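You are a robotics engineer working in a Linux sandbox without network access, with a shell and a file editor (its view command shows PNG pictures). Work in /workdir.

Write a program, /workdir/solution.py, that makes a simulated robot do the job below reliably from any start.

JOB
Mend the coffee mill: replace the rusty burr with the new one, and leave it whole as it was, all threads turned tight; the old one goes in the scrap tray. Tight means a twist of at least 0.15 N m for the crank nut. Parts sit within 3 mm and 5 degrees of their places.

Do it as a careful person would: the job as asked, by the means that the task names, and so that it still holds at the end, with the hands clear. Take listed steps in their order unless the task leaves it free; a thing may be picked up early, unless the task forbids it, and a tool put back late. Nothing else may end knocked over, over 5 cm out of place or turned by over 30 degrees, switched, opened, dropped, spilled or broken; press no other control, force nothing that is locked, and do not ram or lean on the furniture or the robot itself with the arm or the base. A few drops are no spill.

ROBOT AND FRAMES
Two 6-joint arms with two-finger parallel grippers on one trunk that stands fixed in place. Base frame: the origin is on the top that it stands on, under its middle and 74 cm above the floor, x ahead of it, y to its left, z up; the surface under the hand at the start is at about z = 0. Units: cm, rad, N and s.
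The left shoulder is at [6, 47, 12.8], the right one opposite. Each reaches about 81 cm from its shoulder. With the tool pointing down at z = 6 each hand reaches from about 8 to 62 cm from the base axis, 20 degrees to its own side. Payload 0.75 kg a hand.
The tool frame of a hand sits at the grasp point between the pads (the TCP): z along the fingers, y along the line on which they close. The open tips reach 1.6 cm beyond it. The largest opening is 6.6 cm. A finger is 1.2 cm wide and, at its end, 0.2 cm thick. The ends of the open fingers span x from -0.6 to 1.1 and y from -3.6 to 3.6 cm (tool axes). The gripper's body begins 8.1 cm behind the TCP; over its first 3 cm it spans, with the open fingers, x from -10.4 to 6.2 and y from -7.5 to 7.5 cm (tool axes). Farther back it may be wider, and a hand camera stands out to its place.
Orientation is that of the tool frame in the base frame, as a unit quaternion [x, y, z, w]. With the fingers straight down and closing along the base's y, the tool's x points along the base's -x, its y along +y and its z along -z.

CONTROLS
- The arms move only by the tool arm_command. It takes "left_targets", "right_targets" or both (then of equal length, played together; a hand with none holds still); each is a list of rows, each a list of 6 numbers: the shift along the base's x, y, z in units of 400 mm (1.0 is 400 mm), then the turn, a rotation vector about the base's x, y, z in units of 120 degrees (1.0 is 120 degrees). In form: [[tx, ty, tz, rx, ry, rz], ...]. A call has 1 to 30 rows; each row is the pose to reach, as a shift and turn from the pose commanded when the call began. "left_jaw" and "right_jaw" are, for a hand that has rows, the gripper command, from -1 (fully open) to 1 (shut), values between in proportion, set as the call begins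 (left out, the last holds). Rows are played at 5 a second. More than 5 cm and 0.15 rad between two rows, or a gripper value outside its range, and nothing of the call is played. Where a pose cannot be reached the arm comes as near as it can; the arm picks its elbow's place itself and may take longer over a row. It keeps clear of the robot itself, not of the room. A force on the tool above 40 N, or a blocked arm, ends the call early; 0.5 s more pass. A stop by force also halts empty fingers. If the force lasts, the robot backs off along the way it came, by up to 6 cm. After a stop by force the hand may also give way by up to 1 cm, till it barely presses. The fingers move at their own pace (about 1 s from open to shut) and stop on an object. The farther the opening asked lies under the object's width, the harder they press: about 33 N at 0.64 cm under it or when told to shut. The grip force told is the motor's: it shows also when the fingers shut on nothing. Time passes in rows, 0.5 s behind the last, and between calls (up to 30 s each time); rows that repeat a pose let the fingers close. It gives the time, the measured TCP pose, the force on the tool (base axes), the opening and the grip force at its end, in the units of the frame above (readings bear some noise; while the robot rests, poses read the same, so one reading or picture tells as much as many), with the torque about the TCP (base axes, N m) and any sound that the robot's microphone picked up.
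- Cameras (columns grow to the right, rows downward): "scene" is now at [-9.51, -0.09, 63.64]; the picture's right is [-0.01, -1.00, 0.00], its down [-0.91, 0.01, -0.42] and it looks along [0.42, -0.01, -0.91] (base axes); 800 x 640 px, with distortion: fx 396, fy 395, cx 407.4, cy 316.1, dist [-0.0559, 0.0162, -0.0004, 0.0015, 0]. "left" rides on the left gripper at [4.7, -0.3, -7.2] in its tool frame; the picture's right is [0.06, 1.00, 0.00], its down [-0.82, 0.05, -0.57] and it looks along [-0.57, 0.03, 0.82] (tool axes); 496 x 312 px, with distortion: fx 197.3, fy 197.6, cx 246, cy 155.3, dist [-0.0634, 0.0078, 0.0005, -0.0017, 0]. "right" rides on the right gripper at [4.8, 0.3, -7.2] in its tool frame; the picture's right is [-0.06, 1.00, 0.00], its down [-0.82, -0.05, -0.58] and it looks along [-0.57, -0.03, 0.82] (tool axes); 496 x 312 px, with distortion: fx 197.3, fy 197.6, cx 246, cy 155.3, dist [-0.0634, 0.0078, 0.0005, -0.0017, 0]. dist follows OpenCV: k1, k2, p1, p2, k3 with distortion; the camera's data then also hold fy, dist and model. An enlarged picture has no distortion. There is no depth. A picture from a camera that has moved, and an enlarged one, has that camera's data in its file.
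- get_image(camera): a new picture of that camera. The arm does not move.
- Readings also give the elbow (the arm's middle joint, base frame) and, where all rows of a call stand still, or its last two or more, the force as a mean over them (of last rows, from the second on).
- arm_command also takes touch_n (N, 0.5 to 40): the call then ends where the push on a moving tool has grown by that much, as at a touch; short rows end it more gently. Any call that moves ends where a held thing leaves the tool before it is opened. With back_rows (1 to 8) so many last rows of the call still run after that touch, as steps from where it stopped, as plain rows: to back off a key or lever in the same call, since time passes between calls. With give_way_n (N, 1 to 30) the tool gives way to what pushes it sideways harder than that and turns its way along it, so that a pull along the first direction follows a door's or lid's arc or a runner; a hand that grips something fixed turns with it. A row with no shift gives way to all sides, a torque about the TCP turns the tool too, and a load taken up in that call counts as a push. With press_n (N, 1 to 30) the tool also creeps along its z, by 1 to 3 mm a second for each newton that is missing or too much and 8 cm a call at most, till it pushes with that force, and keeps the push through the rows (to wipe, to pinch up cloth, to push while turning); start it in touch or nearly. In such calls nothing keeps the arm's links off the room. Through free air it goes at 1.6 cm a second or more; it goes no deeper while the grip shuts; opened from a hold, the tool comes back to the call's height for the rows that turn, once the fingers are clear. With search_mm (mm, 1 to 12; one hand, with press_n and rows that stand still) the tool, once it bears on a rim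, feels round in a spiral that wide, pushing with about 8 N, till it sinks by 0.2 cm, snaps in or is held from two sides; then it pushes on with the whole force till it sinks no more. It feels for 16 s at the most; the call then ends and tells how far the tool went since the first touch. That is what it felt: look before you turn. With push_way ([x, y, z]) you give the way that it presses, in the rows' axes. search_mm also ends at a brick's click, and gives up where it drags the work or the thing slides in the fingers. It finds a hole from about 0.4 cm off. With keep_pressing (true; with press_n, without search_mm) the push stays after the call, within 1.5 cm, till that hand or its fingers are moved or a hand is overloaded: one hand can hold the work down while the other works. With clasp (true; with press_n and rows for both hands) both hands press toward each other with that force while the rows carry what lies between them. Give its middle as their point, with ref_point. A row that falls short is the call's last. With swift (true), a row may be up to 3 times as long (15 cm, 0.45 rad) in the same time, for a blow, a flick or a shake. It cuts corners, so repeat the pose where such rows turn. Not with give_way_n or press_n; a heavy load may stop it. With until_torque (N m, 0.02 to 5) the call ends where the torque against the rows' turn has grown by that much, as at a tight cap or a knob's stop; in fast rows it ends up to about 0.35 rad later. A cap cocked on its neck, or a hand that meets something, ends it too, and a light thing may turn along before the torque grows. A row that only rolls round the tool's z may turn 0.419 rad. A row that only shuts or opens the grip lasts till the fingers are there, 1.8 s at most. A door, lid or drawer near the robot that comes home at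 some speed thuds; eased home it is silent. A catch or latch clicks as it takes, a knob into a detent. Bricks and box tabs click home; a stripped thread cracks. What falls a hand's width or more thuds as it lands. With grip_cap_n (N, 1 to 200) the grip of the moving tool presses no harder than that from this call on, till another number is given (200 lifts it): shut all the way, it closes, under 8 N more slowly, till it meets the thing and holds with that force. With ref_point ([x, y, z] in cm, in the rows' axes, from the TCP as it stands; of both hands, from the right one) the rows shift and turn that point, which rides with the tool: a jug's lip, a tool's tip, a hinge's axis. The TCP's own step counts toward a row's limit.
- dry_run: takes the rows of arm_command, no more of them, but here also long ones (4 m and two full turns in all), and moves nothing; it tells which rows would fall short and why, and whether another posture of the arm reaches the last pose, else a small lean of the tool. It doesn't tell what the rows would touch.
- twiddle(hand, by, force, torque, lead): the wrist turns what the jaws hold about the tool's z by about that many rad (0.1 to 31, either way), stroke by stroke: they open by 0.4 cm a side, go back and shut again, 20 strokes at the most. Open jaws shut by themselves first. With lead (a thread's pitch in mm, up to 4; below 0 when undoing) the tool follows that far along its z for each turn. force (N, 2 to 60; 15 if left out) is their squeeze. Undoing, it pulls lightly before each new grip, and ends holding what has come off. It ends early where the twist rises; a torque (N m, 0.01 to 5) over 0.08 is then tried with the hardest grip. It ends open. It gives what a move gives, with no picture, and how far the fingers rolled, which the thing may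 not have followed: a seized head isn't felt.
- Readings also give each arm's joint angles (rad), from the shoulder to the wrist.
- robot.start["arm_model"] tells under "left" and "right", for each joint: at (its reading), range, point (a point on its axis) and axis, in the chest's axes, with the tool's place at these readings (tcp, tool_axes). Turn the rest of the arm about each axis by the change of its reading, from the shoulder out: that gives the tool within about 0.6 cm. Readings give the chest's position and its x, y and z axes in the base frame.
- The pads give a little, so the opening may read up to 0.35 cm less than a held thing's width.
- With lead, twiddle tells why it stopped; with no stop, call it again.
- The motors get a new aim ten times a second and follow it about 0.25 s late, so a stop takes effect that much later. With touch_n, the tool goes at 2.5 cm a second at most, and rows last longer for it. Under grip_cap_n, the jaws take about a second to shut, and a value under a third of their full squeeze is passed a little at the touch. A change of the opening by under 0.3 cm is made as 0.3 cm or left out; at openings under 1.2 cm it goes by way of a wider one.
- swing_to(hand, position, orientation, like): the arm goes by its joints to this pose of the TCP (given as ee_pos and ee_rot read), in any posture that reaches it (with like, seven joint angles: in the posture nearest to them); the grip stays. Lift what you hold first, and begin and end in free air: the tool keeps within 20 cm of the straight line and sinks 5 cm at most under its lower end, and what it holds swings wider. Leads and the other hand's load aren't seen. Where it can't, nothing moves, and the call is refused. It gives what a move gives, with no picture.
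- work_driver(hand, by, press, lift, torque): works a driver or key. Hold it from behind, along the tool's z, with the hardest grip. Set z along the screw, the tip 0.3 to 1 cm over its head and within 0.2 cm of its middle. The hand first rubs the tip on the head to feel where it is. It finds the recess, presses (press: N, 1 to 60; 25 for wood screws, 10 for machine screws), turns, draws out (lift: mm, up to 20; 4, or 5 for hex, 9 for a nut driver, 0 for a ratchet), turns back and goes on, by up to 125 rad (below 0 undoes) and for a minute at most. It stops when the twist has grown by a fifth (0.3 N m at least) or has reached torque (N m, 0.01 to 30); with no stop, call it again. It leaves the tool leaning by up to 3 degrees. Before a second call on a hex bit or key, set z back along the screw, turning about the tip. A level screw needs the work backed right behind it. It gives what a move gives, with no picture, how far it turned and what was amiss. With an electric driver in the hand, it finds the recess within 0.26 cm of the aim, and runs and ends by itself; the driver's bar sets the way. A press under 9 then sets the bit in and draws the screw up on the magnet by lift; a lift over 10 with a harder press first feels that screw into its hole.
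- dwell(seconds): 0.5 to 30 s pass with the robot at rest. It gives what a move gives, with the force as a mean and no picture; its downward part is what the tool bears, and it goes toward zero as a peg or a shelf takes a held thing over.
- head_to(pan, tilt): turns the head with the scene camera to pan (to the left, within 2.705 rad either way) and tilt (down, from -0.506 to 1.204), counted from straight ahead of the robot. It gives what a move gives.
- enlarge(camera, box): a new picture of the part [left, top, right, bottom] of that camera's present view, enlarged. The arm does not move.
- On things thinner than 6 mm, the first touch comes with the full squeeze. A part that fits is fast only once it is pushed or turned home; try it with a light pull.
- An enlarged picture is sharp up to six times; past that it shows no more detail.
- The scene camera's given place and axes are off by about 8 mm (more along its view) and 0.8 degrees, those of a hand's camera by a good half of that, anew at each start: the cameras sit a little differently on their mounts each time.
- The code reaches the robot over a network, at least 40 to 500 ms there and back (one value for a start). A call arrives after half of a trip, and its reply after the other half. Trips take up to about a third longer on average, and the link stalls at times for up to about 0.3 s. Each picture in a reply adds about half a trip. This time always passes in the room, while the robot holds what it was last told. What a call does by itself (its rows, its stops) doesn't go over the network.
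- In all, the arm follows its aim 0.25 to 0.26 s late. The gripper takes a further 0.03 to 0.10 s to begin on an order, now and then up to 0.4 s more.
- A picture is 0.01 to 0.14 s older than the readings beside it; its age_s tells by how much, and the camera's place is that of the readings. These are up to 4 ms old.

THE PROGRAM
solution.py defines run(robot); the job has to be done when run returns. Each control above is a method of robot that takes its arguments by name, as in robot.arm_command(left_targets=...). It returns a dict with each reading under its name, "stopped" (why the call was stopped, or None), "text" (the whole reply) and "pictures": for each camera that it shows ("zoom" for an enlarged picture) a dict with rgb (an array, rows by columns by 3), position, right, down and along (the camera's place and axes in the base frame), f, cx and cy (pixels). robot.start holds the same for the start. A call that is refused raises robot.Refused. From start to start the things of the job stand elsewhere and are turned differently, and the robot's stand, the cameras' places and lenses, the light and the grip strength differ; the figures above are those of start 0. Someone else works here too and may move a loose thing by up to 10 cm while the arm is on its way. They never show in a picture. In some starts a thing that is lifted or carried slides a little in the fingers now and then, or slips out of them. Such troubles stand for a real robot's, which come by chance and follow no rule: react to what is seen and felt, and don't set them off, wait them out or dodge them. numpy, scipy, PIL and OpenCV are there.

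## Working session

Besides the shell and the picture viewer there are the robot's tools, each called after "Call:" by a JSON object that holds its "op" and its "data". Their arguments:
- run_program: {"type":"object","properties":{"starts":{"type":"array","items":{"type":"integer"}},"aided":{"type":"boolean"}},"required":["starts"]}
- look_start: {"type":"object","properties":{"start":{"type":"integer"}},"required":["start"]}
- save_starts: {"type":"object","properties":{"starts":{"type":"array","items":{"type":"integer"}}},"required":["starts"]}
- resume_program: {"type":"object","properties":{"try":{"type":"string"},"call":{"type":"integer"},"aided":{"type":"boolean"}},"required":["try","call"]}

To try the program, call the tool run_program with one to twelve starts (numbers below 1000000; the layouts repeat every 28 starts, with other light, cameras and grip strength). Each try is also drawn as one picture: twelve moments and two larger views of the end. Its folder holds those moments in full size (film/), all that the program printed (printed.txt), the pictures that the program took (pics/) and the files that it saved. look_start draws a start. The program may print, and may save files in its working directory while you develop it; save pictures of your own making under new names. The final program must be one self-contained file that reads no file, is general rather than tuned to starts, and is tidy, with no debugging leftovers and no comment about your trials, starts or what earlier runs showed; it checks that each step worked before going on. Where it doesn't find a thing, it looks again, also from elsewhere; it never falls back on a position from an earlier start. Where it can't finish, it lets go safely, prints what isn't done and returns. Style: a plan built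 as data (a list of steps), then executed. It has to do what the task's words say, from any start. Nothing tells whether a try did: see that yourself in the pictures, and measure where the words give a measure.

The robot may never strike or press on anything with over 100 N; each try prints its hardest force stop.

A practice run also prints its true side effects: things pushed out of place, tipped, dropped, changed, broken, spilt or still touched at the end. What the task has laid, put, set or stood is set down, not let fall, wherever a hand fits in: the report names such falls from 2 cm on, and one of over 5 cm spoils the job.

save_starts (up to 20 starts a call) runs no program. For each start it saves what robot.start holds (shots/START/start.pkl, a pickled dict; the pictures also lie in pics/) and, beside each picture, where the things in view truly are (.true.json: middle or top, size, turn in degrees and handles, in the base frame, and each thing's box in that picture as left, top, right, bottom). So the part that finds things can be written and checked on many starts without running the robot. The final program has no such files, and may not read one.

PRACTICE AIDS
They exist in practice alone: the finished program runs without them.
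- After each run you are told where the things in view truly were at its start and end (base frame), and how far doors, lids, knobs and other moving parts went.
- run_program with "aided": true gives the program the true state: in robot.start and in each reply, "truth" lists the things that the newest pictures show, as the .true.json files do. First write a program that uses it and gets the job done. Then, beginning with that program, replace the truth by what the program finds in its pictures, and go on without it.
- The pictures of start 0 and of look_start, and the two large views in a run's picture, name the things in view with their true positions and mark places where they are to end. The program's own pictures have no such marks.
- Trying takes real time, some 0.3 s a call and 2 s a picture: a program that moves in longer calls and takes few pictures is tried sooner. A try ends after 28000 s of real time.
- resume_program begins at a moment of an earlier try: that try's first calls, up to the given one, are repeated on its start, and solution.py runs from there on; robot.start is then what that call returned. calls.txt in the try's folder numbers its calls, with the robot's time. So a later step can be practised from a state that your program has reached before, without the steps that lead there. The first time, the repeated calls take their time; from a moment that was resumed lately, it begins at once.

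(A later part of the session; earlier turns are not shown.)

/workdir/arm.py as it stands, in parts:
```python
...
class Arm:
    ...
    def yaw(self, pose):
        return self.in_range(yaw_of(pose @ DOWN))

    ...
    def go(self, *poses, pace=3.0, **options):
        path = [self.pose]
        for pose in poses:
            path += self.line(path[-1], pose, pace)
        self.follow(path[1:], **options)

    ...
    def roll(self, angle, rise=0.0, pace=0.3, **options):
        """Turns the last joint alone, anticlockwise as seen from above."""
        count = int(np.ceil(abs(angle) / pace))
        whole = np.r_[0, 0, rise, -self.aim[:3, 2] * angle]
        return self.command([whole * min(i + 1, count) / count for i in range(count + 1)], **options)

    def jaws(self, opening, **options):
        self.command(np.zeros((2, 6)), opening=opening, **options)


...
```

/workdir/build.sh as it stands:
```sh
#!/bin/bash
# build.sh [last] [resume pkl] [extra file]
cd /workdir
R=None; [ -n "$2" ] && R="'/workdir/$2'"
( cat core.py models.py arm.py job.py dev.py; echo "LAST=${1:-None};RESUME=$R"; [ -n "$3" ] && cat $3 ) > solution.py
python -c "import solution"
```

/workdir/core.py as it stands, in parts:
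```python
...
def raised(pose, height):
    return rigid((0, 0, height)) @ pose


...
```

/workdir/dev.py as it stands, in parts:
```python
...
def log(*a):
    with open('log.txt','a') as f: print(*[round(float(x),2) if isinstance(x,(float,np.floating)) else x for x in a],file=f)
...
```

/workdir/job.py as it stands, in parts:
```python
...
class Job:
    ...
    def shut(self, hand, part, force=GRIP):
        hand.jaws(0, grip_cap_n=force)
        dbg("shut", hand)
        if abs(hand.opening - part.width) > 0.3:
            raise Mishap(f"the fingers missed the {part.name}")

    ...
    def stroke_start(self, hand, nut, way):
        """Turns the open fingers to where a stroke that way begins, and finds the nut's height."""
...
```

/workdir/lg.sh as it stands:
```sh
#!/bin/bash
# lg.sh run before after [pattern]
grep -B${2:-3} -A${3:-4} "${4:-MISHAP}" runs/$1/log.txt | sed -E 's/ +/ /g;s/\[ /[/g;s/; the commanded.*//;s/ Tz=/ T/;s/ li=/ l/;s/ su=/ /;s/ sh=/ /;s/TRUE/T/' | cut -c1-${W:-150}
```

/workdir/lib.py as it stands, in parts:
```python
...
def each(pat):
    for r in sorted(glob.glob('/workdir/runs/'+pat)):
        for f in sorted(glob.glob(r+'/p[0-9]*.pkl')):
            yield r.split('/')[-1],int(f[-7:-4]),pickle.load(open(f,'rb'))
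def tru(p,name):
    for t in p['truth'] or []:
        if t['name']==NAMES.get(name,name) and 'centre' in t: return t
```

```bash
cd /workdir && cat dbg.py mont.py; ls runs/023_start5 | head -30; cat layouts.txt | head -40; grep -n "STEP" runs/023_start5/log.txt; nproc; free -g
```

```text
import cv2,numpy as np,pickle
from mont import mont
from scipy.spatial.transform import Rotation
np.set_printoptions(precision=2,suppress=True,linewidth=170)
def draw(shot,fit=None,pairs=None,k=2,gain=170,crop=None):
    im=np.clip(shot.rgb*shot.top*(gain/shot.top[1]),0,255).astype(np.uint8)[...,::-1]
    im=cv2.resize(im,None,fx=k,fy=k,interpolation=cv2.INTER_CUBIC)
    i=0
    allp=[]
    for s,c in (fit.pairs if fit else pairs or []):
        n=len(c.points)
        if s is shot:
            uv=c.pixels(s)[0]
            for j in range(n):
                if not c.seen[j] or not np.all(np.abs(uv[j])<5000): continue
                col=(255,0,255) if fit is None else ((0,255,0) if fit.hits[i+j]>0.4 else (0,0,255))
                cv2.circle(im,tuple(np.int32(((uv[j]+.5)*k-.5)*8)),8,col,-1,cv2.LINE_AA,3)
                allp.append(uv[j])
        i+=n
    if crop:
        c=np.mean(allp,axis=0) if not hasattr(crop,'__len__') else np.array(crop[:2]); r=crop if not hasattr(crop,'__len__') else crop[2]
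        im=cv2.getRectSubPix(im,(int(2*r*k),int(2*r*k)),(float(round(c[0]*k)),float(round(c[1]*k))))
    return im
def tool(read,h):
    T=np.eye(4);T[:3,:3]=Rotation.from_quat(read[h+'_ee_rot']).as_matrix();T[:3,3]=read[h+'_ee_pos'];return T
def save(ims,cols,labels=None,w=None): cv2.imwrite('/workdir/v/a.png',mont(ims,cols,w,labels))
def bundle(items,mdl,G,free,SP,X,its=4,reach0=(8,5,3,2),gs=0.3,verbose=True):
    """items: list; mdl(item,x,G)->pairs ; G dict of geometry"""
    from core import Fit
    G=dict(G);n=len(SP);m=len(free);SP=np.array(SP,float)
    for it in range(its):
        F=[Fit(lambda x:mdl(S,x,G),SP,x0,reaches=reach0 if it<2 else (3,2)) for S,x0 in zip(items,X)]
        X=[f.x for f in F];H=np.eye(m)/gs**2;b=np.zeros(m);g=np.array([G[k] for k in free])
        for S,f in zip(items,F):
            nrm=np.concatenate([c.pixels(s)[1] for s,c in f.pairs]);tr=np.concatenate([np.full(len(c.points),c.weight) for s,c in f.pairs])
            def r(z): return np.sum((np.concatenate([c.pixels(s)[0] for s,c in mdl(S,z[:n],{**G,**dict(zip(free,z[n:]))})])-f.target)*nrm,1)
            z=np.r_[f.x,g];r0=r(z);J=np.column_stack([(r(z+1e-4*e)-r0)/1e-4 for e in np.eye(n+m)])
            w=tr*f.worth/(1+(r0/(2 if it<2 else .8))**2)**2/.5
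            A=J.T@(w[:,None]*J);c=-J.T@(w*r0);A[:n,:n]+=np.diag(SP**-2.);c[:n]-=f.x/SP**2
            K=A[n:,:n]@np.linalg.inv(A[:n,:n]);H+=A[n:,n:]-K@A[:n,n:];b+=c[n:]-K@c[:n]
        if it<its-1:G.update(zip(free,g+np.linalg.solve(H,b)))
    if verbose: print({k:(round(float(G[k]),3),round(float(e),3)) for k,e in zip(free,np.sqrt(np.diag(np.linalg.inv(H))))},'share',np.mean([f.share for f in F]).round(2),'rms',np.mean([np.sqrt(np.average(f.miss**2,weights=f.hits+1e-9)) for f in F]).round(2))
    return G,F
def tru(p,name):
    for t in p['truth'] or []:
        if t['name']==name and 'centre' in t: return t
import sys,cv2,numpy as np
def mont(ims,cols,w=None,labels=None):
    if w: ims=[cv2.resize(i,(w,int(i.shape[0]*w/i.shape[1])),interpolation=cv2.INTER_AREA if w<i.shape[1] else cv2.INTER_CUBIC) for i in ims]
    H=max(i.shape[0] for i in ims);W=max(i.shape[1] for i in ims)
    rows=(len(ims)+cols-1)//cols
    o=np.zeros((rows*H,cols*W,3),np.uint8)
    for k,i in enumerate(ims):
        i=i.copy()
        if labels: cv2.putText(i,str(labels[k]),(4,16),0,0.5,(0,255,255),1)
        o[k//cols*H:k//cols*H+i.shape[0],k%cols*W:k%cols*W+i.shape[1]]=i
    return o
if __name__=='__main__':
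    out,cols,w=sys.argv[1],int(sys.argv[2]),int(sys.argv[3])
    fs=sys.argv[4:]
    cv2.imwrite(out,mont([cv2.imread(f) for f in fs],cols,w,[f.split('/')[-1][:-4] if 'shots' not in f else f.split('/')[1] for f in fs]))
calls.txt
film
film.png
log.txt
p001.pkl
p002.pkl
p003.pkl
p004.pkl
p005.pkl
p006.pkl
p007.pkl
p008.pkl
p009.pkl
p010.pkl
p011.pkl
p012.pkl
p013.pkl
p014.pkl
p015.pkl
p016.pkl
p017.pkl
p018.pkl
p019.pkl
p020.pkl
p021.pkl
p022.pkl
p023.pkl
p024.pkl
p025.pkl
p026.pkl
0 [-0.014, 1.138] [-9.51 -0.09 63.64] 396.0 197.3 (312, 496, 3)
     coffee mill [14.5, -5.0, 8.6] [13.2, 13.2, 17.1] 90.0 0 [0.0, 17.1]
     new burr [22.8, -38.3, 1.9] [3.8, 3.8, 3.0] 80.0 0 [0.4, 3.4]
     bean hopper [14.5, -5.0, 10.1] [8.8, 8.8, 5.6] 90.0 0 [7.3, 12.9]
     setting ring [14.5, -5.0, 14.0] [3.8, 3.8, 1.0] 90.0 0 [13.5, 14.5]
     mill crank [14.5, -2.8, 16.0] [6.9, 2.4, 3.1] 90.0 0 [14.5, 17.6]
     crank nut [14.5, -5.0, 16.7] [2.6, 2.6, 1.7] 90.0 0 [15.9, 17.6]
     rusty burr [14.5, -5.0, 8.8] [3.8, 3.8, 3.0] 90.0 0 [7.3, 10.3]
     scrap tray [25.3, 27.7, 1.3] [13.0, 13.0, 2.6] 75.0 0 [0.0, 2.6]
     spares tray [25.5, -38.5, 0.8] [13.0, 13.0, 1.6] 99.0 0 [0.0, 1.6]
1 [-0.209, 0.995] [-8.6  -1.56 64.64] 328.7 197.3 (312, 496, 3)
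     coffee mill [14.5, -5.0, 8.6] [13.2, 13.2, 17.1] 90.0 0 [0.0, 17.1]
     new burr [20.1, -49.4, 1.5] [3.8, 3.8, 3.0] -177.0 0 [0.0, 3.0]
     bean hopper [14.5, -5.0, 10.1] [8.8, 8.8, 5.6] 90.0 0 [7.3, 12.9]
     setting ring [14.5, -5.0, 14.0] [3.8, 3.8, 1.0] 90.0 0 [13.5, 14.5]
     mill crank [14.5, -2.8, 16.0] [6.9, 2.4, 3.1] 90.0 0 [14.5, 17.6]
     crank nut [14.5, -5.0, 16.7] [2.6, 2.6, 1.7] 90.0 0 [15.9, 17.6]
     rusty burr [14.5, -5.0, 8.8] [3.8, 3.8, 3.0] 90.0 0 [7.3, 10.3]
     scrap tray [30.0, 26.9, 1.3] [13.0, 13.0, 2.6] 94.0 0 [0.0, 2.6]
     spares tray [20.7, -34.4, 0.8] [13.0, 13.0, 1.6] 109.0 0 [0.0, 1.6]
2 [0.302, 1.051] [-9.16  2.13 64.22] 378.0 197.3 (312, 496, 3)
     coffee mill [19.5, 5.0, 8.6] [13.2, 13.2, 17.1] 90.0 0 [0.0, 17.1]
     new burr [37.1, -25.0, 1.9] [3.8, 3.8, 3.0] 11.0 0 [0.4, 3.4]
     bean hopper [19.5, 5.0, 10.1] [8.8, 8.8, 5.6] 90.0 0 [7.3, 12.9]
     setting ring [19.5, 5.0, 14.0] [3.8, 3.8, 1.0] 90.0 0 [13.5, 14.5]
     mill crank [19.5, 7.2, 16.0] [6.9, 2.4, 3.1] 90.0 0 [14.5, 17.6]
     crank nut [19.5, 5.0, 16.7] [2.6, 2.6, 1.7] 90.0 0 [15.9, 17.6]
     rusty burr [19.5, 5.0, 8.8] [3.8, 3.8, 3.0] 90.0 0 [7.3, 10.3]
     scrap tray [23.8, 38.8, 1.3] [13.0, 13.0, 2.6] 126.0 0 [0.0, 2.6]
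     spares tray [33.5, -22.4, 0.8] [13.0, 13.0, 1.6] 87.0 0 [0.0, 1.6]
3 [0.227, 1.098] [-9.38  1.54 63.89] 379.4 197.3 (312, 496, 3)
     coffee mill [19.5, 5.0, 8.6] [13.2, 13.2, 17.1] 90.0 0 [0.0, 17.1]
     new burr [36.1, -28.7, 1.5] [3.8, 3.8, 3.0] 145.0 0 [0.0, 3.0]
     bean hopper [19.5, 5.0, 10.1] [8.8, 8.8, 5.6] 90.0 0 [7.3, 12.9]
     setting ring [19.5, 5.0, 14.0] [3.8, 3.8, 1.0] 90.0 0 [13.5, 14.5]
     mill crank [19.5, 7.2, 16.0] [6.9, 2.4, 3.1] 90.0 0 [14.5, 17.6]
     crank nut [19.5, 5.0, 16.7] [2.6, 2.6, 1.7] 90.0 0 [15.9, 17.6]
     rusty burr [19.5, 5.0, 8.8] [3.8, 3.8, 3.0] 90.0 0 [7.3, 10.3]
     scrap tray [23.4, 38.1, 1.3] [13.0, 13.0, 2.6] 84.0 0 [0.0, 2.6]
     spares tray [20.8, -26.8, 0.8] [13.0, 13.0, 1.6] 74.0 0 [0.0, 1.6]
1:STEP 0 survey new burr call=2 t=5 pics=0
10:STEP 1 unscrew nut call=21 t=50 pics=8
67:STEP 2 park nut call=101 t=214 pics=20
77:STEP 3 park crank call=119 t=243 pics=25
87:STEP 4 park ring call=135 t=270 pics=30
97:STEP 5 park sleeve call=151 t=297 pics=35
107:STEP 6 park hopper call=168 t=325 pics=40
117:STEP 7 scrap rusty burr call=184 t=353 pics=45
134:STEP 8 install new burr call=217 t=410 pics=55
153:STEP 9 install hopper call=245 t=459 pics=63
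172:STEP 10 install sleeve call=271 t=503 pics=71
188:STEP 11 install ring call=294 t=542 pics=78
208:STEP 12 install crank call=316 t=576 pics=86
229:STEP 13 install nut call=344 t=622 pics=96
241:STEP 14 tighten nut call=361 t=650 pics=102
2
               total        used        free      shared  buff/cache   available
Mem:               3           0           2           0           0           3
Swap:              0           0           0
```

View /workdir/start0/pics/000_scene.png

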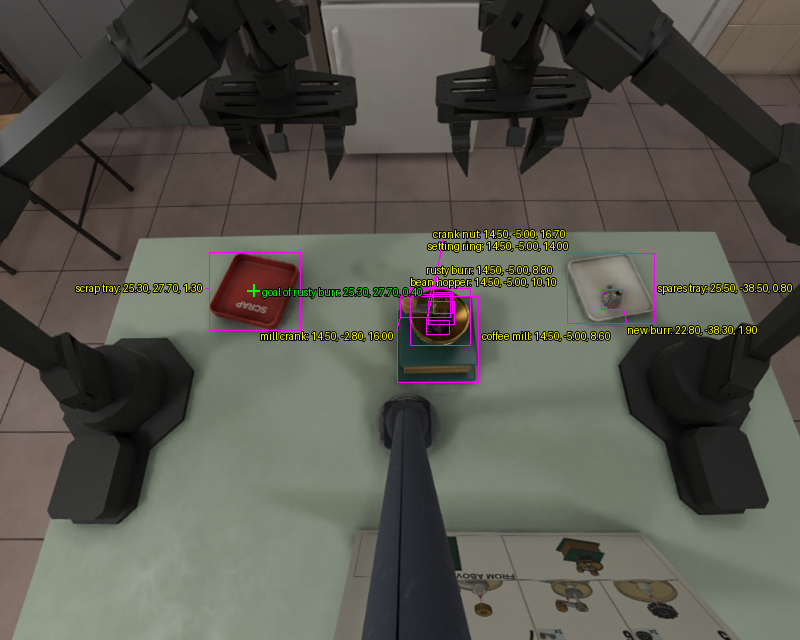

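```bash
cd /workdir && sed -n '10,22p;55,70p;229,300p' runs/023_start5/log.txt | sed -E 's/ +/ /g;s/\[ /[/g' | grep -v "mill" | cut -c1-200; tail -22 runs/023_start5/calls.txt | cut -c1-260; ls runs/023_start5 | grep -v "^p[0-9]"
```

```text
STEP 1 unscrew nut call=21 t=50 pics=8
 p10 see nut sh=0.74 su=67 li=1.00 [18.83 0.66 15.92] [-0. 0. -0.2] TRUE [19.5, 0.0, 16.7] y90 t0 z15.9
 nut 0.06 0.0 [0.5 -1.44 -4.16]
 shut r c27 t=62 p=[19. 0.66 17.81] yaw=-80 F=[4.2 9.4 3.6] Tz=0.06 o=2.46 g=17.2 
 turned r c28 t=66 p=[19.06 0.58 17.92] yaw=160 F=[3.1 4.6 0. ] Tz=-0.08 o=2.35 g=19.3 
 p11 see nut sh=0.82 su=74 li=1.00 [18.86 0.53 15.88] [0. 0.2 -0.2] TRUE [19.5, 0.0, 16.8] y-42 t0 z16.0
 nut -0.0 0.07 [0.13 0.15 -0.09]
 shut r c33 t=74 p=[19. 0.65 17.83] yaw=-80 F=[2.1 7.7 0.7] Tz=-0.02 o=2.46 g=19.4 
 turned r c34 t=78 p=[19.15 0.52 17.91] yaw=160 F=[1.5 2.6 -1.9] Tz=-0.05 o=2.35 g=18.3 
 shut r c82 t=174 p=[19.03 0.51 18.2 ] yaw=-80 F=[1.3 2.6 -0.8] Tz=-0.02 o=2.46 g=17.6 
 turned r c83 t=178 p=[18.94 0.59 18.29] yaw=160 F=[-1.1 -7.5 -4.2] Tz=-0.03 o=2.35 g=18.4 
 p19 see nut sh=0.73 su=65 li=1.00 [18.86 0.53 16.48] [0. 0.1 -0.2] TRUE [19.5, 0.0, 17.4] y-42 t0 z16.6
 nut 0.61 0.67 [0.18 0.19 0.1 ]
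 shut r c93 t=197 p=[19.03 0.5 18.34] yaw=-80 F=[3.1 6.1 -0.5] Tz=0.01 o=2.46 g=17.4 
 turned r c94 t=201 p=[18.93 0.56 18.56] yaw=160 F=[3.5 12.1 5.1] Tz=-0.06 o=2.35 g=18.4 
 p20 see nut sh=0.72 su=60 li=1.00 [18.86 0.52 16.53] [-0. -0.2 -0.3] TRUE [19.5, 0.0, 17.5] y-177 t0 z16.6
 nut 0.65 0.75 [0.13 0.18 -0.01]
 shut r c99 t=209 p=[18.99 0.54 18.52] yaw=-80 F=[-1.2 -7.2 0. ] Tz=0.02 o=2.46 g=18.0 
 turned r c100 t=213 p=[18.93 0.51 18.69] yaw=160 F=[0.8 4.2 -0.8] Tz=0.03 o=2.46 g=18.0 
STEP 2 park nut call=101 t=214 pics=20
 p21 see nut sh=0.82 su=74 li=0.76 [18.86 0.63 16.68] [-0. -0.1 -0.2] TRUE [19.5, 0.0, 17.5] y61 t0 z16.6
 at r c108 t=228 p=[18.99 0.52 18.36] err=[0.01 -0.09 -0.16 0.05 0.03 -0.03] F=[-2.3 -8.4 -6. ] Tz=0.02 o=4.17 g=0.1 
STEP 13 install nut call=344 t=622 pics=96
 p97 see nut sh=0.76 su=69 li=0.37 [18.61 -13.85 0.07] [-0. -0.1 -0.2] TRUE [18.9, -14.3, 0.9] y68 t0 z0.0
 at r c350 t=634 p=[18.76 -13.73 2.08] err=[-0. 0.12 0.11 0.28 -0.22 -0.09] F=[-0.4 -0.3 -0.8] Tz=0.03 o=4.09 g=0.1 
 shut r c351 t=636 p=[18.76 -13.72 2.1 ] yaw=-0 F=[-0.2 -3.5 0.5] Tz=-0.01 o=2.35 g=19.2 
 p98 held nut sh=0.57 su=42 li=1.00 [-0.02 0.03 2.16] [0.8 -0.5 179.9] TRUE [18.9, -14.2, 3.9] y67 t0 z3.0
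 p99 held nut sh=0.59 su=45 li=1.00 [-0.04 0.02 2.17] [1.1 0.7 179.9] TRUE [21.7, -0.2, 20.5] y67 t1 z19.6
 p101 held nut sh=0.58 su=44 li=1.00 [-0.09 -0.01 2.22] [1.6 1.2 179.9] TRUE [19.4, 0.0, 18.8] y67 t1 z17.9
 over r c359 t=647 p=[19.08 0.43 20.03] err=[0.03 -0.04 -0.03 -0.52 -0.72 -0.03] F=[-1.3 -2.8 -3.6] Tz=0.02 o=2.35 g=18.6 
 p102 held nut sh=0.61 su=46 li=1.00 [-0.1 -0.01 2.24] [1.8 1.1 179.9] TRUE [19.5, 0.0, 17.8] y68 t2 z16.9
 in r c361 t=650 p=[19.13 0.43 19.01] err=[0.08 -0.04 0.43 0.73 -0.43 0.11] F=[1.8 4.4 2.8] Tz=0.01 o=2.35 g=19.1 
 foot [0.1 -0.02 16.77] [-0.43 -0.73]
STEP 14 tighten nut call=361 t=650 pics=102
 p103 see nut sh=0.75 su=68 li=0.98 [19.04 0.52 16.62] [0. 0. 0.] TRUE [19.5, 0.0, 17.5] y68 t0 z16.6
 nut 0.75 0.75 [0.26 0.03 -0.34]
 shut r c366 t=658 p=[18.98 0.57 18.57] yaw=160 F=[1.3 2.7 -0.7] Tz=-0.01 o=2.52 g=18.8 
 turned r c367 t=663 p=[19.26 0.24 18.47] yaw=-80 F=[2.4 6.4 6.3] Tz=0.05 o=2.52 g=19.3 
 p104 see nut sh=0.75 su=68 li=1.00 [19.08 0.51 16.6 ] [-0.4 0.2 -0. ] TRUE [19.5, 0.0, 17.4] y-172 t0 z16.6
 nut 0.73 0.68 [0.34 0.01 -0.08]
 shut r c372 t=672 p=[19.03 0.53 18.73] yaw=160 F=[-1.6 -5.4 -0.2] Tz=0.0 o=2.41 g=19.3 
 turned r c373 t=677 p=[19.24 0.31 18.64] yaw=-80 F=[1. -1.2 1.1] Tz=0.1 o=2.35 g=19.1 
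 p105 see nut sh=0.77 su=70 li=1.00 [19.07 0.5 16.47] [-0.2 0. -0. ] TRUE [19.5, 0.0, 17.3] y-57 t0 z16.5
 nut 0.61 0.6 [0.28 -0.05 -0.29]
 shut r c378 t=686 p=[18.97 0.54 18.52] yaw=160 F=[1.2 4. -0.5] Tz=0.0 o=2.49 g=17.9 
 turned r c379 t=691 p=[19.23 0.34 18.36] yaw=-80 F=[3. 9.9 5.1] Tz=0.03 o=2.35 g=17.9 
 p106 see nut sh=0.77 su=69 li=1.00 [19.08 0.53 16.41] [-0.3 -0.1 0.1] TRUE [19.5, 0.0, 17.2] y77 t0 z16.4
 nut 0.55 0.53 [0.17 -0.06 -0.33]
 shut r c385 t=701 p=[19. 0.54 18.49] yaw=160 F=[-1.4 -1. -0.1] Tz=-0.05 o=2.49 g=18.5 
 turned r c386 t=706 p=[19.22 0.48 18.43] yaw=-80 F=[4.3 11.1 9.2] Tz=-0.01 o=2.35 g=18.1 
 p107 see nut sh=0.80 su=72 li=1.00 [19.06 0.53 16.31] [-0.2 -0.1 0. ] TRUE [19.5, 0.0, 17.2] y-149 t0 z16.3
 nut 0.45 0.45 [0.23 -0.05 -0.04]
 shut r c391 t=715 p=[19.01 0.54 18.27] yaw=160 F=[0.4 -0.7 -0.1] Tz=0.01 o=2.49 g=18.9 
 turned r c392 t=720 p=[19.22 0.44 18.18] yaw=-80 F=[3.3 13.4 5.3] Tz=0.01 o=2.35 g=19.0 
 p108 see nut sh=0.78 su=70 li=1.00 [19.03 0.51 16.23] [0.1 -0.1 0.1] TRUE [19.5, 0.0, 17.1] y-14 t0 z16.2
 nut 0.36 0.38 [0.25 -0.02 0.02]
 shut r c400 t=735 p=[18.97 0.55 18.15] yaw=160 F=[1.8 7.2 0.1] Tz=0.01 o=2.49 g=17.4 
 turned r c401 t=740 p=[19.22 0.47 18.1 ] yaw=-80 F=[1.2 0.6 0.4] Tz=0.04 o=2.35 g=19.0 
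 p109 see nut sh=0.76 su=69 li=1.00 [19.08 0.5 16.18] [-0.3 -0.1 0.1] TRUE [19.5, 0.0, 17.0] y121 t0 z16.2
 nut 0.32 0.3 [0.26 -0.14 0.13]
 shut r c407 t=750 p=[19.02 0.53 18.26] yaw=160 F=[1.2 5. 2.4] Tz=-0.03 o=2.49 g=18.4 
 turned r c408 t=755 p=[19.27 0.29 18.14] yaw=-80 F=[-1. -10.3 0.1] Tz=0.05 o=2.35 g=17.9 
 p110 see nut sh=0.76 su=69 li=1.00 [19.03 0.51 16.09] [-0.1 -0.1 0.1] TRUE [19.5, 0.0, 16.9] y-102 t0 z16.1
 nut 0.23 0.23 [0.21 -0.1 -0.08]
 shut r c413 t=764 p=[18.95 0.54 17.99] yaw=160 F=[1.3 7.6 0. ] Tz=-0.02 o=2.49 g=19.0 
 turned r c414 t=769 p=[19.26 0.36 18.05] yaw=-80 F=[3.5 5.5 4.2] Tz=0.05 o=2.35 g=19.0 
 p111 see nut sh=0.74 su=67 li=1.00 [19. 0.53 15.95] [0.4 -0.4 0.1] TRUE [19.5, 0.0, 16.9] y33 t0 z16.0
 nut 0.08 0.15 [0.3 -0.11 0.05]
 shut r c419 t=778 p=[18.97 0.5 17.79] yaw=160 F=[2.1 12.2 1.1] Tz=-0.03 o=2.49 g=19.1 
 turned r c420 t=783 p=[19.26 0.29 17.72] yaw=-80 F=[2. 1.6 0.5] Tz=0.06 o=2.35 g=18.2 
 p112 see nut sh=0.78 su=70 li=1.00 [19.01 0.52 15.9 ] [0.4 -0.3 0.1] TRUE [19.5, 0.0, 16.8] y168 t0 z15.9
 nut 0.03 0.08 [0.38 -0.12 -0.02]
 shut r c426 t=793 p=[18.98 0.55 17.77] yaw=160 F=[2.2 4.4 0.4] Tz=-0.05 o=2.49 g=17.7 
 turned r c427 t=797 p=[19.33 0.5 17.77] yaw=23 F=[-1.5 -4.2 0. ] Tz=-0.28 o=2.35 g=18.8 stopped in row 13 (right hand): the torque grew by the amount asked; the commanded pose is now the measured one
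END call=431 t=804 pics=113 [0.65 -0.01 0.05 0.95 -1.21 -1.83] [-1.04 -0.38 0.07 4.16 -0.11 2.03]
410 759.8 s arm_command
411 759.9 s enlarge
412 762.2 s arm_command
413 764.0 s arm_command
414 769.1 s arm_command
415 770.4 s arm_command
416 773.4 s arm_command
417 773.6 s enlarge
418 775.9 s arm_command
419 777.7 s arm_command
420 782.8 s arm_command
421 784.0 s arm_command
422 787.1 s arm_command
423 787.2 s enlarge
424 789.5 s arm_command
425 791.6 s arm_command
426 793.4 s arm_command
427 796.8 s arm_command
428 798.1 s arm_command
429 799.6 s arm_command
430 799.7 s enlarge
431 803.7 s arm_command
calls.txt
film
film.png
log.txt
pics
printed.txt
s0.pkl
s1.pkl
s10.pkl
s11.pkl
s12.pkl
s13.pkl
s14.pkl
s15.pkl
s2.pkl
s3.pkl
s4.pkl
s5.pkl
s6.pkl
s7.pkl
s8.pkl
s9.pkl
solution.py
```

```bash
cd /workdir && cat > x1.py <<'EOF'

def probe(self,hand,step,n,tag,every=3):
    for i in range(n):
        hand.roll(step)
        r=hand.last;t=''
        if i%every==every-1:
            z=self.robot.enlarge(camera=hand.name,box=[200,100,296,160]);t=[q for q in z['truth'] if q['name']=='crank nut'];t=t and (t[0]['yaw'],t[0]['foot_top_z'][0])
        log(f"{tag} cmd={np.degrees(hand.yaw(hand.aim)):.1f} read={np.degrees(hand.yaw(hand.read)):.1f} Tz={r[hand.name+'_torque'][2]} o={hand.opening} {t} {r.get('sound') or ''}")
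def unscrew(self,nut):
    hand=self.worker
    self.stroke_start(hand,nut,0)
    self.shut(hand,nut,25)
    probe(self,hand,0.015,12,'U')
    probe(self,hand,0.1,6,'U')
    probe(self,hand,-0.1,6,'T')
    probe(self,hand,-0.02,36,'T')
    probe(self,hand,0.02,9,'U')
    hand.jaws(4.2)
    hand.go(raised(hand.pose,5))
Job.unscrew=unscrew
EOF
./build.sh 2 "" x1.py
```

```text
(no output)
```

Call:
{"op": "run_program", "data": {"starts": [5], "aided": true}}

```text
start 5: the program ran to its end; ended at 141 s after 122 calls; force stops 0; side effects: none; picture: runs/024_start5/film.png
truly, at the start (base frame, cm): coffee mill middle [19.5, 0.0, 8.6], turned 90.0 degrees; new burr middle [35.2, -36.5, 1.5], turned 168.0 degrees; bean hopper middle [19.5, 0.0, 10.1], turned 90.0 degrees; setting ring middle [19.5, 0.0, 14.0], turned 90.0 degrees; mill crank middle [19.5, 2.2, 16.0], turned 90.0 degrees; crank nut middle [19.5, 0.0, 16.7], turned 90.0 degrees; rusty burr middle [19.5, 0.0, 8.8], turned 90.0 degrees; scrap tray top [24.3, 35.3, 0.4], turned 104.0 degrees; scrap tray middle [24.3, 35.3, 1.3], turned 104.0 degrees; spares tray middle [24.0, -28.7, 0.8], turned 89.0 degrees
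truly, at the end (base frame, cm): coffee mill middle [19.5, 0.0, 8.6], turned 90.0 degrees; new burr middle [35.2, -36.5, 1.5], turned 168.0 degrees; bean hopper middle [19.5, 0.0, 10.1], turned 90.0 degrees; setting ring middle [19.5, 0.0, 14.0], turned 86.0 degrees; mill crank middle [19.7, 2.2, 16.0], turned 85.0 degrees; crank nut middle [19.5, 0.0, 16.7], turned 86.0 degrees; rusty burr middle [19.5, 0.0, 8.8], turned 90.0 degrees; scrap tray top [24.3, 35.3, 0.4], turned 104.0 degrees; scrap tray middle [24.3, 35.3, 1.3], turned 104.0 degrees; spares tray middle [24.0, -28.7, 0.8], turned 89.0 degrees
```

```bash
cd /workdir && grep -E "^(U|T) |shut|TEXT|Error" runs/024_start5/log.txt | cut -c1-120
```

```text
 shut r c28 t=60 p=[19.01  0.68 17.82] yaw=40 F=[ 1.1 -2.1  0.6] Tz=0.04 o=2.49 g=22.6  
U cmd=44.2 read=43.5 Tz=-0.1 o=2.49  
U cmd=45.1 read=44.3 Tz=-0.1 o=2.49  
U cmd=45.9 read=45.0 Tz=-0.13 o=2.49 (92.0, 15.9) 
U cmd=46.8 read=46.0 Tz=-0.11 o=2.49  
U cmd=47.6 read=46.8 Tz=-0.11 o=2.49  
U cmd=48.5 read=47.7 Tz=-0.09 o=2.49 (94.0, 15.9) 
U cmd=49.4 read=48.5 Tz=-0.07 o=2.49  
U cmd=50.2 read=49.5 Tz=-0.12 o=2.49  
U cmd=51.1 read=50.6 Tz=-0.06 o=2.49 (97.0, 15.9) 
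U cmd=51.9 read=51.4 Tz=-0.11 o=2.49  
U cmd=52.8 read=52.4 Tz=-0.03 o=2.49  
U cmd=53.7 read=52.8 Tz=-0.12 o=2.49 (100.0, 15.9) 
U cmd=59.4 read=59.2 Tz=-0.14 o=2.49  
U cmd=65.1 read=64.3 Tz=-0.07 o=2.49  
U cmd=70.8 read=70.2 Tz=-0.07 o=2.49 (117.0, 15.9) 
U cmd=76.5 read=76.1 Tz=-0.09 o=2.49  
U cmd=82.3 read=81.6 Tz=-0.08 o=2.49  
U cmd=88.0 read=87.4 Tz=-0.04 o=2.49 (134.0, 15.9) 
T cmd=82.3 read=82.5 Tz=0.03 o=2.49  
T cmd=76.5 read=76.7 Tz=0.07 o=2.49  
T cmd=70.8 read=70.9 Tz=0.07 o=2.49 (118.0, 15.9) 
T cmd=65.1 read=65.3 Tz=0.1 o=2.49  
T cmd=59.4 read=59.7 Tz=0.07 o=2.49  
T cmd=53.7 read=54.1 Tz=0.11 o=2.49 (101.0, 15.9) 
T cmd=52.5 read=52.9 Tz=0.01 o=2.49  
T cmd=51.4 read=51.5 Tz=0.04 o=2.49  
T cmd=50.2 read=50.8 Tz=0.03 o=2.49 (98.0, 15.9) 
T cmd=49.1 read=49.5 Tz=0.07 o=2.49  
T cmd=47.9 read=48.3 Tz=0.11 o=2.49  
T cmd=46.8 read=47.5 Tz=0.1 o=2.49 (95.0, 15.9) 
T cmd=45.6 read=46.1 Tz=0.06 o=2.49  
T cmd=44.5 read=44.7 Tz=0.06 o=2.49  
T cmd=43.3 read=43.9 Tz=0.06 o=2.49 (94.0, 15.9) 
T cmd=42.2 read=42.5 Tz=0.02 o=2.46  
T cmd=41.0 read=41.1 Tz=-0.06 o=2.44  
T cmd=39.9 read=40.0 Tz=-0.02 o=2.41 (95.0, 15.9) 
T cmd=38.8 read=38.9 Tz=-0.04 o=2.41  
T cmd=37.6 read=37.9 Tz=-0.02 o=2.38  
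T cmd=36.5 read=36.8 Tz=0.01 o=2.38 (95.0, 15.9) 
T cmd=35.3 read=35.5 Tz=0.04 o=2.35  
T cmd=34.2 read=34.7 Tz=0.0 o=2.35  
T cmd=33.0 read=33.5 Tz=0.12 o=2.32 (95.0, 15.9) 
T cmd=31.9 read=32.5 Tz=0.12 o=2.32  
T cmd=30.7 read=31.3 Tz=0.13 o=2.32  
T cmd=29.6 read=30.2 Tz=0.14 o=2.32 (93.0, 15.9) 
T cmd=28.4 read=29.0 Tz=0.11 o=2.32  
T cmd=27.3 read=27.9 Tz=0.16 o=2.32  
T cmd=26.1 read=26.8 Tz=0.1 o=2.32 (90.0, 15.9) 
T cmd=25.0 read=25.8 Tz=0.14 o=2.32  
T cmd=23.8 read=24.6 Tz=0.15 o=2.32  
T cmd=22.7 read=23.6 Tz=0.18 o=2.32 (87.0, 15.9) 
T cmd=21.5 read=22.6 Tz=0.19 o=2.32  
T cmd=20.4 read=21.4 Tz=0.2 o=2.32  
T cmd=19.2 read=20.4 Tz=0.19 o=2.32 (85.0, 15.9) 
T cmd=18.1 read=19.0 Tz=0.23 o=2.32  
T cmd=16.9 read=18.2 Tz=0.24 o=2.32  
T cmd=15.8 read=16.9 Tz=0.25 o=2.32 (82.0, 15.9) 
T cmd=14.6 read=15.8 Tz=0.24 o=2.32  
T cmd=13.5 read=14.8 Tz=0.23 o=2.32  
T cmd=12.4 read=13.8 Tz=0.26 o=2.32 (80.0, 15.9) 
U cmd=13.5 read=13.5 Tz=0.0 o=2.32  
U cmd=14.6 read=14.3 Tz=-0.12 o=2.32  
U cmd=15.8 read=15.1 Tz=-0.13 o=2.32 (80.0, 15.9) 
U cmd=16.9 read=16.3 Tz=-0.19 o=2.32  
U cmd=18.1 read=17.5 Tz=-0.19 o=2.32  
U cmd=19.2 read=18.7 Tz=-0.26 o=2.32 (83.0, 15.9) 
U cmd=20.4 read=19.6 Tz=-0.16 o=2.32  
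U cmd=21.5 read=20.9 Tz=-0.18 o=2.32  
U cmd=22.7 read=22.0 Tz=-0.14 o=2.32 (86.0, 15.9) 
```

```bash
cd /workdir && cat > x1.py <<'EOF'

def probe(self,hand,step,n,tag,every=2):
    for i in range(n):
        hand.roll(step)
        r=hand.last;t=''
        if i%every==every-1:
            z=self.robot.enlarge(camera=hand.name,box=[0,0,496,312]);t=[(q['name'][-5:],q['yaw']) for q in z['truth'] if q['name'] in('crank nut','mill crank','setting ring','bean hopper','coffee mill') and 'yaw' in q]
            log(f"{tag} cmd={np.degrees(hand.yaw(hand.aim)):.1f} read={np.degrees(hand.yaw(hand.read)):.1f} Tz={r[hand.name+'_torque'][2]} o={hand.opening} {t} {r.get('sound') or ''}")
def unscrew(self,nut):
    hand=self.worker
    self.stroke_start(hand,nut,0)
    self.shut(hand,nut,200)
    probe(self,hand,-0.045,56,'T')
    hand.jaws(4.2)
    hand.go(raised(hand.pose,5))
Job.unscrew=unscrew
EOF
./build.sh 2 "" x1.py
```

```text
(no output)
```

Call:
{"op": "run_program", "data": {"starts": [5], "aided": true}}

```text
start 5: the program ran to its end; ended at 221 s after 204 calls; force stops 0; side effects: none; picture: runs/025_start5/film.png
truly, at the start (base frame, cm): coffee mill middle [19.5, 0.0, 8.6], turned 90.0 degrees; new burr middle [35.2, -36.5, 1.5], turned 168.0 degrees; bean hopper middle [19.5, 0.0, 10.1], turned 90.0 degrees; setting ring middle [19.5, 0.0, 14.0], turned 90.0 degrees; mill crank middle [19.5, 2.2, 16.0], turned 90.0 degrees; crank nut middle [19.5, 0.0, 16.7], turned 90.0 degrees; rusty burr middle [19.5, 0.0, 8.8], turned 90.0 degrees; scrap tray top [24.3, 35.3, 0.4], turned 104.0 degrees; scrap tray middle [24.3, 35.3, 1.3], turned 104.0 degrees; spares tray middle [24.0, -28.7, 0.8], turned 89.0 degrees
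truly, at the end (base frame, cm): coffee mill middle [19.0, -0.7, 8.6], turned 95.0 degrees; new burr middle [35.2, -36.5, 1.5], turned 168.0 degrees; bean hopper middle [19.0, -0.7, 10.1], turned 95.0 degrees; setting ring middle [19.0, -0.7, 14.0], turned 94.0 degrees; mill crank middle [18.8, 1.5, 16.0], turned 94.0 degrees; crank nut middle [19.0, -0.7, 16.7], turned 57.0 degrees; rusty burr middle [19.0, -0.8, 8.8], turned 95.0 degrees; scrap tray top [24.3, 35.3, 0.4], turned 104.0 degrees; scrap tray middle [24.3, 35.3, 1.3], turned 104.0 degrees; spares tray middle [24.0, -28.7, 0.8], turned 89.0 degrees; coffee mill leaflet middle [-20.4, -1.0, 13.3], turned 95.0 degrees
unscrew nut: stopped in row 2 (right hand): the held thing left the tool; the commanded pose is now the measured one
unscrew nut: stopped in row 2 (right hand): the held thing left the tool; the commanded pose is now the measured one
unscrew nut: stopped in row 2 (right hand): the held thing left the tool; the commanded pose is now the measured one
```

```bash
cd /workdir && grep -E "^(U|T) |shut|TEXT|Error" runs/025_start5/log.txt | tr -d "'()[]," | cut -c1-150
```

```text
 shut r c29 t=61 p=18.99  0.67 17.67 yaw=40 F= 3.7 10.9  3.9 Tz=-0.05 o=2.49 g=32.7  
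T cmd=38.2 read=38.7 Tz=0.11 o=2.46  mill 90.0 opper 90.0  ring 90.0 crank 90.0 k nut 88.0 
T cmd=33.0 read=32.7 Tz=-0.01 o=2.38  mill 90.0 opper 90.0  ring 90.0 crank 90.0 k nut 88.0 
T cmd=27.8 read=28.0 Tz=0.06 o=2.32  mill 90.0 opper 90.0  ring 90.0 crank 90.0 k nut 89.0 
T cmd=22.7 read=23.8 Tz=0.15 o=2.3  mill 90.0 opper 90.0  ring 90.0 crank 90.0 k nut 87.0 
T cmd=17.5 read=18.4 Tz=0.17 o=2.3  mill 90.0 opper 90.0  ring 90.0 crank 90.0 k nut 83.0 
T cmd=12.3 read=13.8 Tz=0.27 o=2.3  mill 90.0 opper 90.0  ring 90.0 crank 90.0 k nut 79.0 
T cmd=7.2 read=9.0 Tz=0.32 o=2.32  mill 90.0 opper 90.0  ring 90.0 crank 90.0 k nut 76.0 
T cmd=2.0 read=4.0 Tz=0.44 o=2.32  mill 90.0 opper 90.0  ring 90.0 crank 90.0 k nut 72.0 
T cmd=-3.2 read=-1.1 Tz=0.4 o=2.35  mill 90.0 opper 90.0  ring 90.0 crank 90.0 k nut 69.0 
T cmd=-8.4 read=-6.7 Tz=0.36 o=2.38  mill 90.0 opper 90.0  ring 90.0 crank 89.0 k nut 68.0 
T cmd=-13.5 read=-12.0 Tz=0.31 o=2.41  mill 90.0 opper 90.0  ring 89.0 crank 89.0 k nut 68.0 
T cmd=-18.7 read=-17.4 Tz=0.21 o=2.38  mill 90.0 opper 90.0  ring 89.0 crank 89.0 k nut 68.0 
T cmd=-23.9 read=-23.1 Tz=0.02 o=2.3  mill 90.0 opper 90.0  ring 89.0 crank 89.0 k nut 68.0 
T cmd=-29.0 read=-27.8 Tz=0.14 o=2.24  mill 90.0 opper 90.0  ring 89.0 crank 89.0 k nut 68.0 
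T cmd=-34.2 read=-32.4 Tz=0.26 o=2.21  mill 90.0 opper 90.0  ring 89.0 crank 89.0 k nut 67.0 
T cmd=-39.4 read=-37.7 Tz=0.23 o=2.16  mill 90.0 opper 90.0  ring 89.0 crank 89.0 k nut 67.0 
T cmd=-44.5 read=-42.8 Tz=0.25 o=2.16  mill 90.0 opper 90.0  ring 89.0 crank 89.0 k nut 67.0 
 shut r c93 t=119 p=19.06  0.71 17.67 yaw=40 F= 1.1 -1.5 -0.8 Tz=0.1 o=2.35 g=33.5  
T cmd=38.2 read=39.7 Tz=0.43 o=2.35  mill 90.0 opper 90.0  ring 89.0 crank 89.0 k nut 64.0 
T cmd=33.0 read=34.7 Tz=0.47 o=2.35  mill 90.0 opper 90.0  ring 89.0 crank 89.0 k nut 59.0 
T cmd=27.8 read=29.4 Tz=0.52 o=2.38  mill 90.0 opper 90.0  ring 89.0 crank 89.0 k nut 56.0 
T cmd=22.7 read=24.5 Tz=0.47 o=2.41  mill 90.0 opper 90.0  ring 89.0 crank 89.0 k nut 55.0 
T cmd=17.5 read=18.9 Tz=0.42 o=2.44  mill 90.0 opper 90.0  ring 89.0 crank 89.0 k nut 54.0 
T cmd=12.3 read=13.8 Tz=0.31 o=2.46  mill 89.0 opper 89.0  ring 88.0 crank 88.0 k nut 53.0 
T cmd=7.2 read=8.3 Tz=0.18 o=2.41  mill 89.0 opper 89.0  ring 88.0 crank 88.0 k nut 53.0 
T cmd=2.0 read=2.9 Tz=0.01 o=2.32  mill 89.0 opper 89.0  ring 88.0 crank 88.0 k nut 53.0 
T cmd=-3.2 read=-1.8 Tz=0.15 o=2.27  mill 89.0 opper 89.0  ring 88.0 crank 88.0 k nut 53.0 
T cmd=-8.3 read=-6.7 Tz=0.28 o=2.27  mill 89.0 opper 89.0  ring 88.0 crank 88.0 k nut 53.0 
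T cmd=-13.5 read=-11.8 Tz=0.23 o=2.21  mill 89.0 opper 89.0  ring 89.0 crank 88.0 k nut 53.0 
T cmd=-18.7 read=-17.1 Tz=0.18 o=2.16  mill 89.0 opper 89.0  ring 88.0 crank 88.0 k nut 53.0 
T cmd=-23.9 read=-23.1 Tz=-0.15 o=1.88  mill 91.0 opper 91.0  ring 90.0 crank 90.0 k nut 55.0 
T cmd=-29.0 read=-27.8 Tz=-0.06 o=1.74  mill 91.0 opper 91.0  ring 91.0 crank 91.0 k nut 56.0 
T cmd=-34.2 read=-32.4 Tz=0.08 o=1.65  mill 92.0 opper 92.0  ring 91.0 crank 91.0 k nut 56.0 
 shut r c152 t=177 p=18.54  0.2  17.82 yaw=40 F=-0.1 -2.9 -0.5 Tz=-0.06 o=2.35 g=32.9  
T cmd=38.2 read=38.8 Tz=0.21 o=2.3  mill 93.0 opper 93.0  ring 92.0 crank 92.0 k nut 57.0 
T cmd=33.0 read=34.7 Tz=0.42 o=2.32  mill 93.0 opper 93.0  ring 92.0 crank 92.0 k nut 57.0 
T cmd=27.9 read=29.7 Tz=0.48 o=2.35  mill 93.0 opper 93.0  ring 92.0 crank 92.0 k nut 56.0 
T cmd=22.7 read=24.5 Tz=0.39 o=2.41  mill 93.0 opper 93.0  ring 92.0 crank 92.0 k nut 55.0 
T cmd=17.5 read=19.1 Tz=0.36 o=2.44  mill 93.0 opper 93.0  ring 92.0 crank 92.0 k nut 55.0 
T cmd=12.4 read=13.4 Tz=0.18 o=2.41  mill 93.0 opper 93.0  ring 92.0 crank 92.0 k nut 55.0 
T cmd=7.2 read=7.5 Tz=-0.03 o=2.35  mill 93.0 opper 93.0  ring 92.0 crank 92.0 k nut 55.0 
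T cmd=2.0 read=3.0 Tz=0.06 o=2.27  mill 93.0 opper 93.0  ring 92.0 crank 92.0 k nut 55.0 
T cmd=-3.1 read=-1.7 Tz=0.15 o=2.24  mill 93.0 opper 93.0  ring 92.0 crank 92.0 k nut 55.0 
T cmd=-8.3 read=-6.2 Tz=0.25 o=2.24  mill 93.0 opper 93.0  ring 92.0 crank 92.0 k nut 55.0 
T cmd=-13.5 read=-11.7 Tz=0.24 o=2.21  mill 93.0 opper 93.0  ring 92.0 crank 92.0 k nut 54.0 
T cmd=-18.6 read=-18.5 Tz=-0.23 o=2.04  mill 93.0 opper 93.0  ring 92.0 crank 92.0 k nut 55.0 
T cmd=-23.8 read=-23.2 Tz=-0.11 o=1.85  mill 94.0 opper 94.0  ring 93.0 crank 93.0 k nut 56.0 
T cmd=-29.0 read=-27.7 Tz=0.01 o=1.71  mill 94.0 opper 94.0  ring 94.0 crank 93.0 k nut 57.0 
T cmd=-34.1 read=-32.4 Tz=0.14 o=1.65  mill 95.0 opper 95.0  ring 94.0 crank 93.0 k nut 57.0 
```

```bash
cd /workdir && cat > t21.py <<'EOF'
from lib import *
import collections
R=collections.defaultdict(list)
for r,i,p in each(sys.argv[1]):
    if p['tag'].startswith(('install crank','install nut','tighten')):
        t=tru(p,'crank');m=tru(p,'coffee mill');g=tru(p,'ring');h=tru(p,'hopper')
        if t and t['foot_top_z'][0]>14 and t['foot_top_z'][0]<14.7: R[r].append(f"{p['tag'].split()[0][0]}{p['tag'].split()[1][0]}{t['yaw']:.0f}")
        last=(g and g['yaw'],h and h['yaw']);R[r+'x']=last
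for r in R:
    if r[-1]!='x': print(r,' '.join(R[r]),R[r+'x'])
EOF
python t21.py '023_*'
```

```text
023_start1 ic91 in91 in91 in91 in91 in91 in90 tn90 tn90 tn90 tn91 tn91 tn91 tn91 tn91 tn90 tn90 tn90 (90.0, 90.0)
023_start10 ic90 in90 in90 in90 in90 in90 in90 tn90 tn91 tn90 tn91 tn91 tn91 tn91 tn91 tn91 tn90 tn90 (90.0, 91.0)
023_start13 ic89 in89 in89 in89 in89 in89 in88 tn88 tn88 tn88 tn88 tn88 tn88 tn88 tn88 tn88 tn87 tn87 (90.0, 91.0)
023_start2 ic91 in91 in91 in91 in91 in91 in91 tn91 tn91 tn91 tn91 tn91 tn91 tn91 tn91 tn91 tn91 tn90 (89.0, 89.0)
023_start3 ic90 in90 in90 in90 in90 in90 in90 tn90 tn90 tn90 tn90 tn90 tn90 tn90 tn90 tn90 tn89 tn89 (90.0, 89.0)
023_start5 ic93 in93 in93 in93 in93 in93 in93 tn93 tn93 tn93 tn93 tn93 tn93 tn93 tn93 tn92 tn92 tn92 (90.0, 90.0)
023_start6 ic92 in92 in92 in92 in92 in92 in92 tn92 tn92 tn92 tn92 tn92 tn92 tn92 tn92 tn92 tn91 tn91 (89.0, 90.0)
023_start7 ic91 in91 in91 in91 in91 in91 in91 tn91 tn91 tn91 tn91 tn91 tn91 tn91 tn90 tn90 tn90 tn89 (90.0, 90.0)
023_start8 ic93 in93 in93 in93 in93 in93 in93 in93 tn93 tn93 tn93 tn93 tn93 tn93 tn93 tn93 tn93 tn92 tn92 (89.0, 90.0)
023_start9 ic91 in91 in91 in91 in91 in91 in91 in91 in91 tn91 tn91 tn91 tn91 tn91 tn91 tn91 tn91 tn91 tn91 tn90 (150.0, 90.0)
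```

```bash
cd /workdir && for r in 023_start3 023_start4 023_start9; do echo == $r; W=140 ./lg.sh $r 3 4 "MISHAP.*left the"; done; grep -l "left the tool" runs/0*/log.txt
```

```text
== 023_start3
 shut l c113 t=223 p=[19.3 4.59 16.4 ] yaw=-68 F=[-0.7 0.3 -1.6] T0.02 o=2.2 g=18.2 
 p26 held crank 0.67 93 l0.71 [-0.07 0.02 2.1 ] [1.3 -0.1 113. ] T [19.5, 7.4, 20.4] y89 t4 z18.6
 spot 15.97 [12.35 19. ] 1.28
 MISHAP park crank stopped in row 22 (left hand): the held thing left the tool
 p28 see crank 0.20 33 l0.39 [20.43 3.8 14.42] [-0.2 -0.1 52.7] T [10.0, 19.2, 1.5] y174 t3 z-0.2
 p29 see crank 0.28 43 l0.18 [18.99 6.02 14.39] [-0. 0. -142.9] T [10.0, 19.2, 1.5] y174 t3 z-0.2
 p30 see crank 0.45 70 l0.41 [36.44 -28.39 -0.05] [0. 0.2 49.9] T [10.0, 19.2, 1.5] y174 t3 z-0.2
 p31 see crank 0.66 104 l1.00 [12.05 19.01 -0.14] [0.7 0.3 83.9] T [10.0, 19.2, 1.5] y174 t3 z-0.2
== 023_start4
 at l c309 t=681 p=[26.03 19.21 1.69] err=[-0.07 -0.01 0.06 -0.04 0.08 0.13] F=[0.9 -2.6 0.2] T-0.03 o=4.03 g=0.0 
 shut l c310 t=683 p=[26.06 19.21 1.69] yaw=23 F=[-0.2 0.2 -0.1] T-0.01 o=2.18 g=17.9 
 p87 held crank 0.70 88 l0.33 [0. -0.04 1.8 ] [1.4 -0.4 113.3] T [23.8, 18.8, 4.3] y179 t3 z2.6
 MISHAP install crank stopped in row 5 (left hand): the held thing left the tool
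 p88 see crank 0.25 39 l0.53 [26.12 18.4 -0.12] [0. -0. 75.3] T [24.1, 18.5, 1.2] y148 t90 z-0.1
 p89 see crank 0.40 63 l0.42 [26.13 18.32 -0.21] [0. -0. 71.7] T [24.1, 18.5, 1.2] y148 t90 z-0.1
 p90 see crank 0.34 53 l0.78 [15.06 -22.4 0.01] [0.1 -0. 162.7] T [24.1, 18.5, 1.2] y148 t90 z-0.1
 p91 see crank 0.28 43 l0.43 [22.4 8.77 -0.05] [0.1 0.1 44.3] T [24.1, 18.5, 1.2] y148 t90 z-0.1
== 023_start9
 p31 held ring 0.76 78 l1.00 [0.11 0.06 1.6 ] [-0.1 0.2 -179.4] T [14.5, 5.3, 19.5] y90 t0 z19.0
 spot 16.2 [22.42 19.41] 1.27
 TEXT 140 heard: thud
 MISHAP park ring stopped in row 10 (left hand): the held thing left the tool
 p33 see ring 0.39 43 l0.64 [14.97 5.12 13.1 ] [0.1 0. -5.1] T [17.3, 17.6, 0.5] y154 t180 z0.0
 p34 see ring 0.37 41 l0.72 [14.6 5.03 13.55] [0. -0. 2.3] T [17.3, 17.6, 0.5] y154 t180 z0.0
 p35 see ring 0.28 32 l0.33 [17.52 -35.78 -0.05] [-0. 0. -4.5] T [17.3, 17.6, 0.5] y154 t180 z0.0
 p36 see ring 0.30 35 l0.27 [23.88 7.01 -0.04] [0.1 0. -3.3] T [17.3, 17.6, 0.5] y154 t180 z0.0
--
 at l c318 t=622 p=[21.6 19.09 1.86] err=[0.02 -0.05 0.07 -0.25 -0.07 -0.17] F=[-1.3 2.3 -2.4] T-0.01 o=5.41 g=0.0 
 shut l c319 t=624 p=[21.62 19.07 1.88] yaw=0 F=[-1.3 2.1 -0.2] T0.05 o=3.71 g=17.9 
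 p87 held ring 0.81 84 l1.00 [0.12 0.05 1.8 ] [0.1 -0.2 179.9] T [21.0, 18.9, 3.4] y150 t180 z2.9
 MISHAP install ring stopped in row 5 (left hand): the held thing left the tool
 p88 see ring 0.86 94 l1.00 [21.52 19.14 0.08] [0. 0. 0.8] 
 at l c334 t=649 p=[21.78 19.06 1.9 ] err=[0.11 -0.08 0.11 -0.13 -0.18 -0.06] F=[0.6 1.1 -0.3] T0.06 o=5.38 g=0.1 
 shut l c335 t=650 p=[21.78 19.06 1.91] yaw=1 F=[1.7 -1.7 0.9] T0.01 o=3.71 g=17.0 
 p89 held ring 0.80 82 l1.00 [0.22 0.05 1.84] [0.1 -0. 179.9] T [21.1, 19.0, 3.4] y150 t180 z2.8
runs/016_start5/log.txt
runs/022_start0/log.txt
runs/023_start3/log.txt
runs/023_start4/log.txt
runs/023_start9/log.txt
runs/025_start5/log.txt
```

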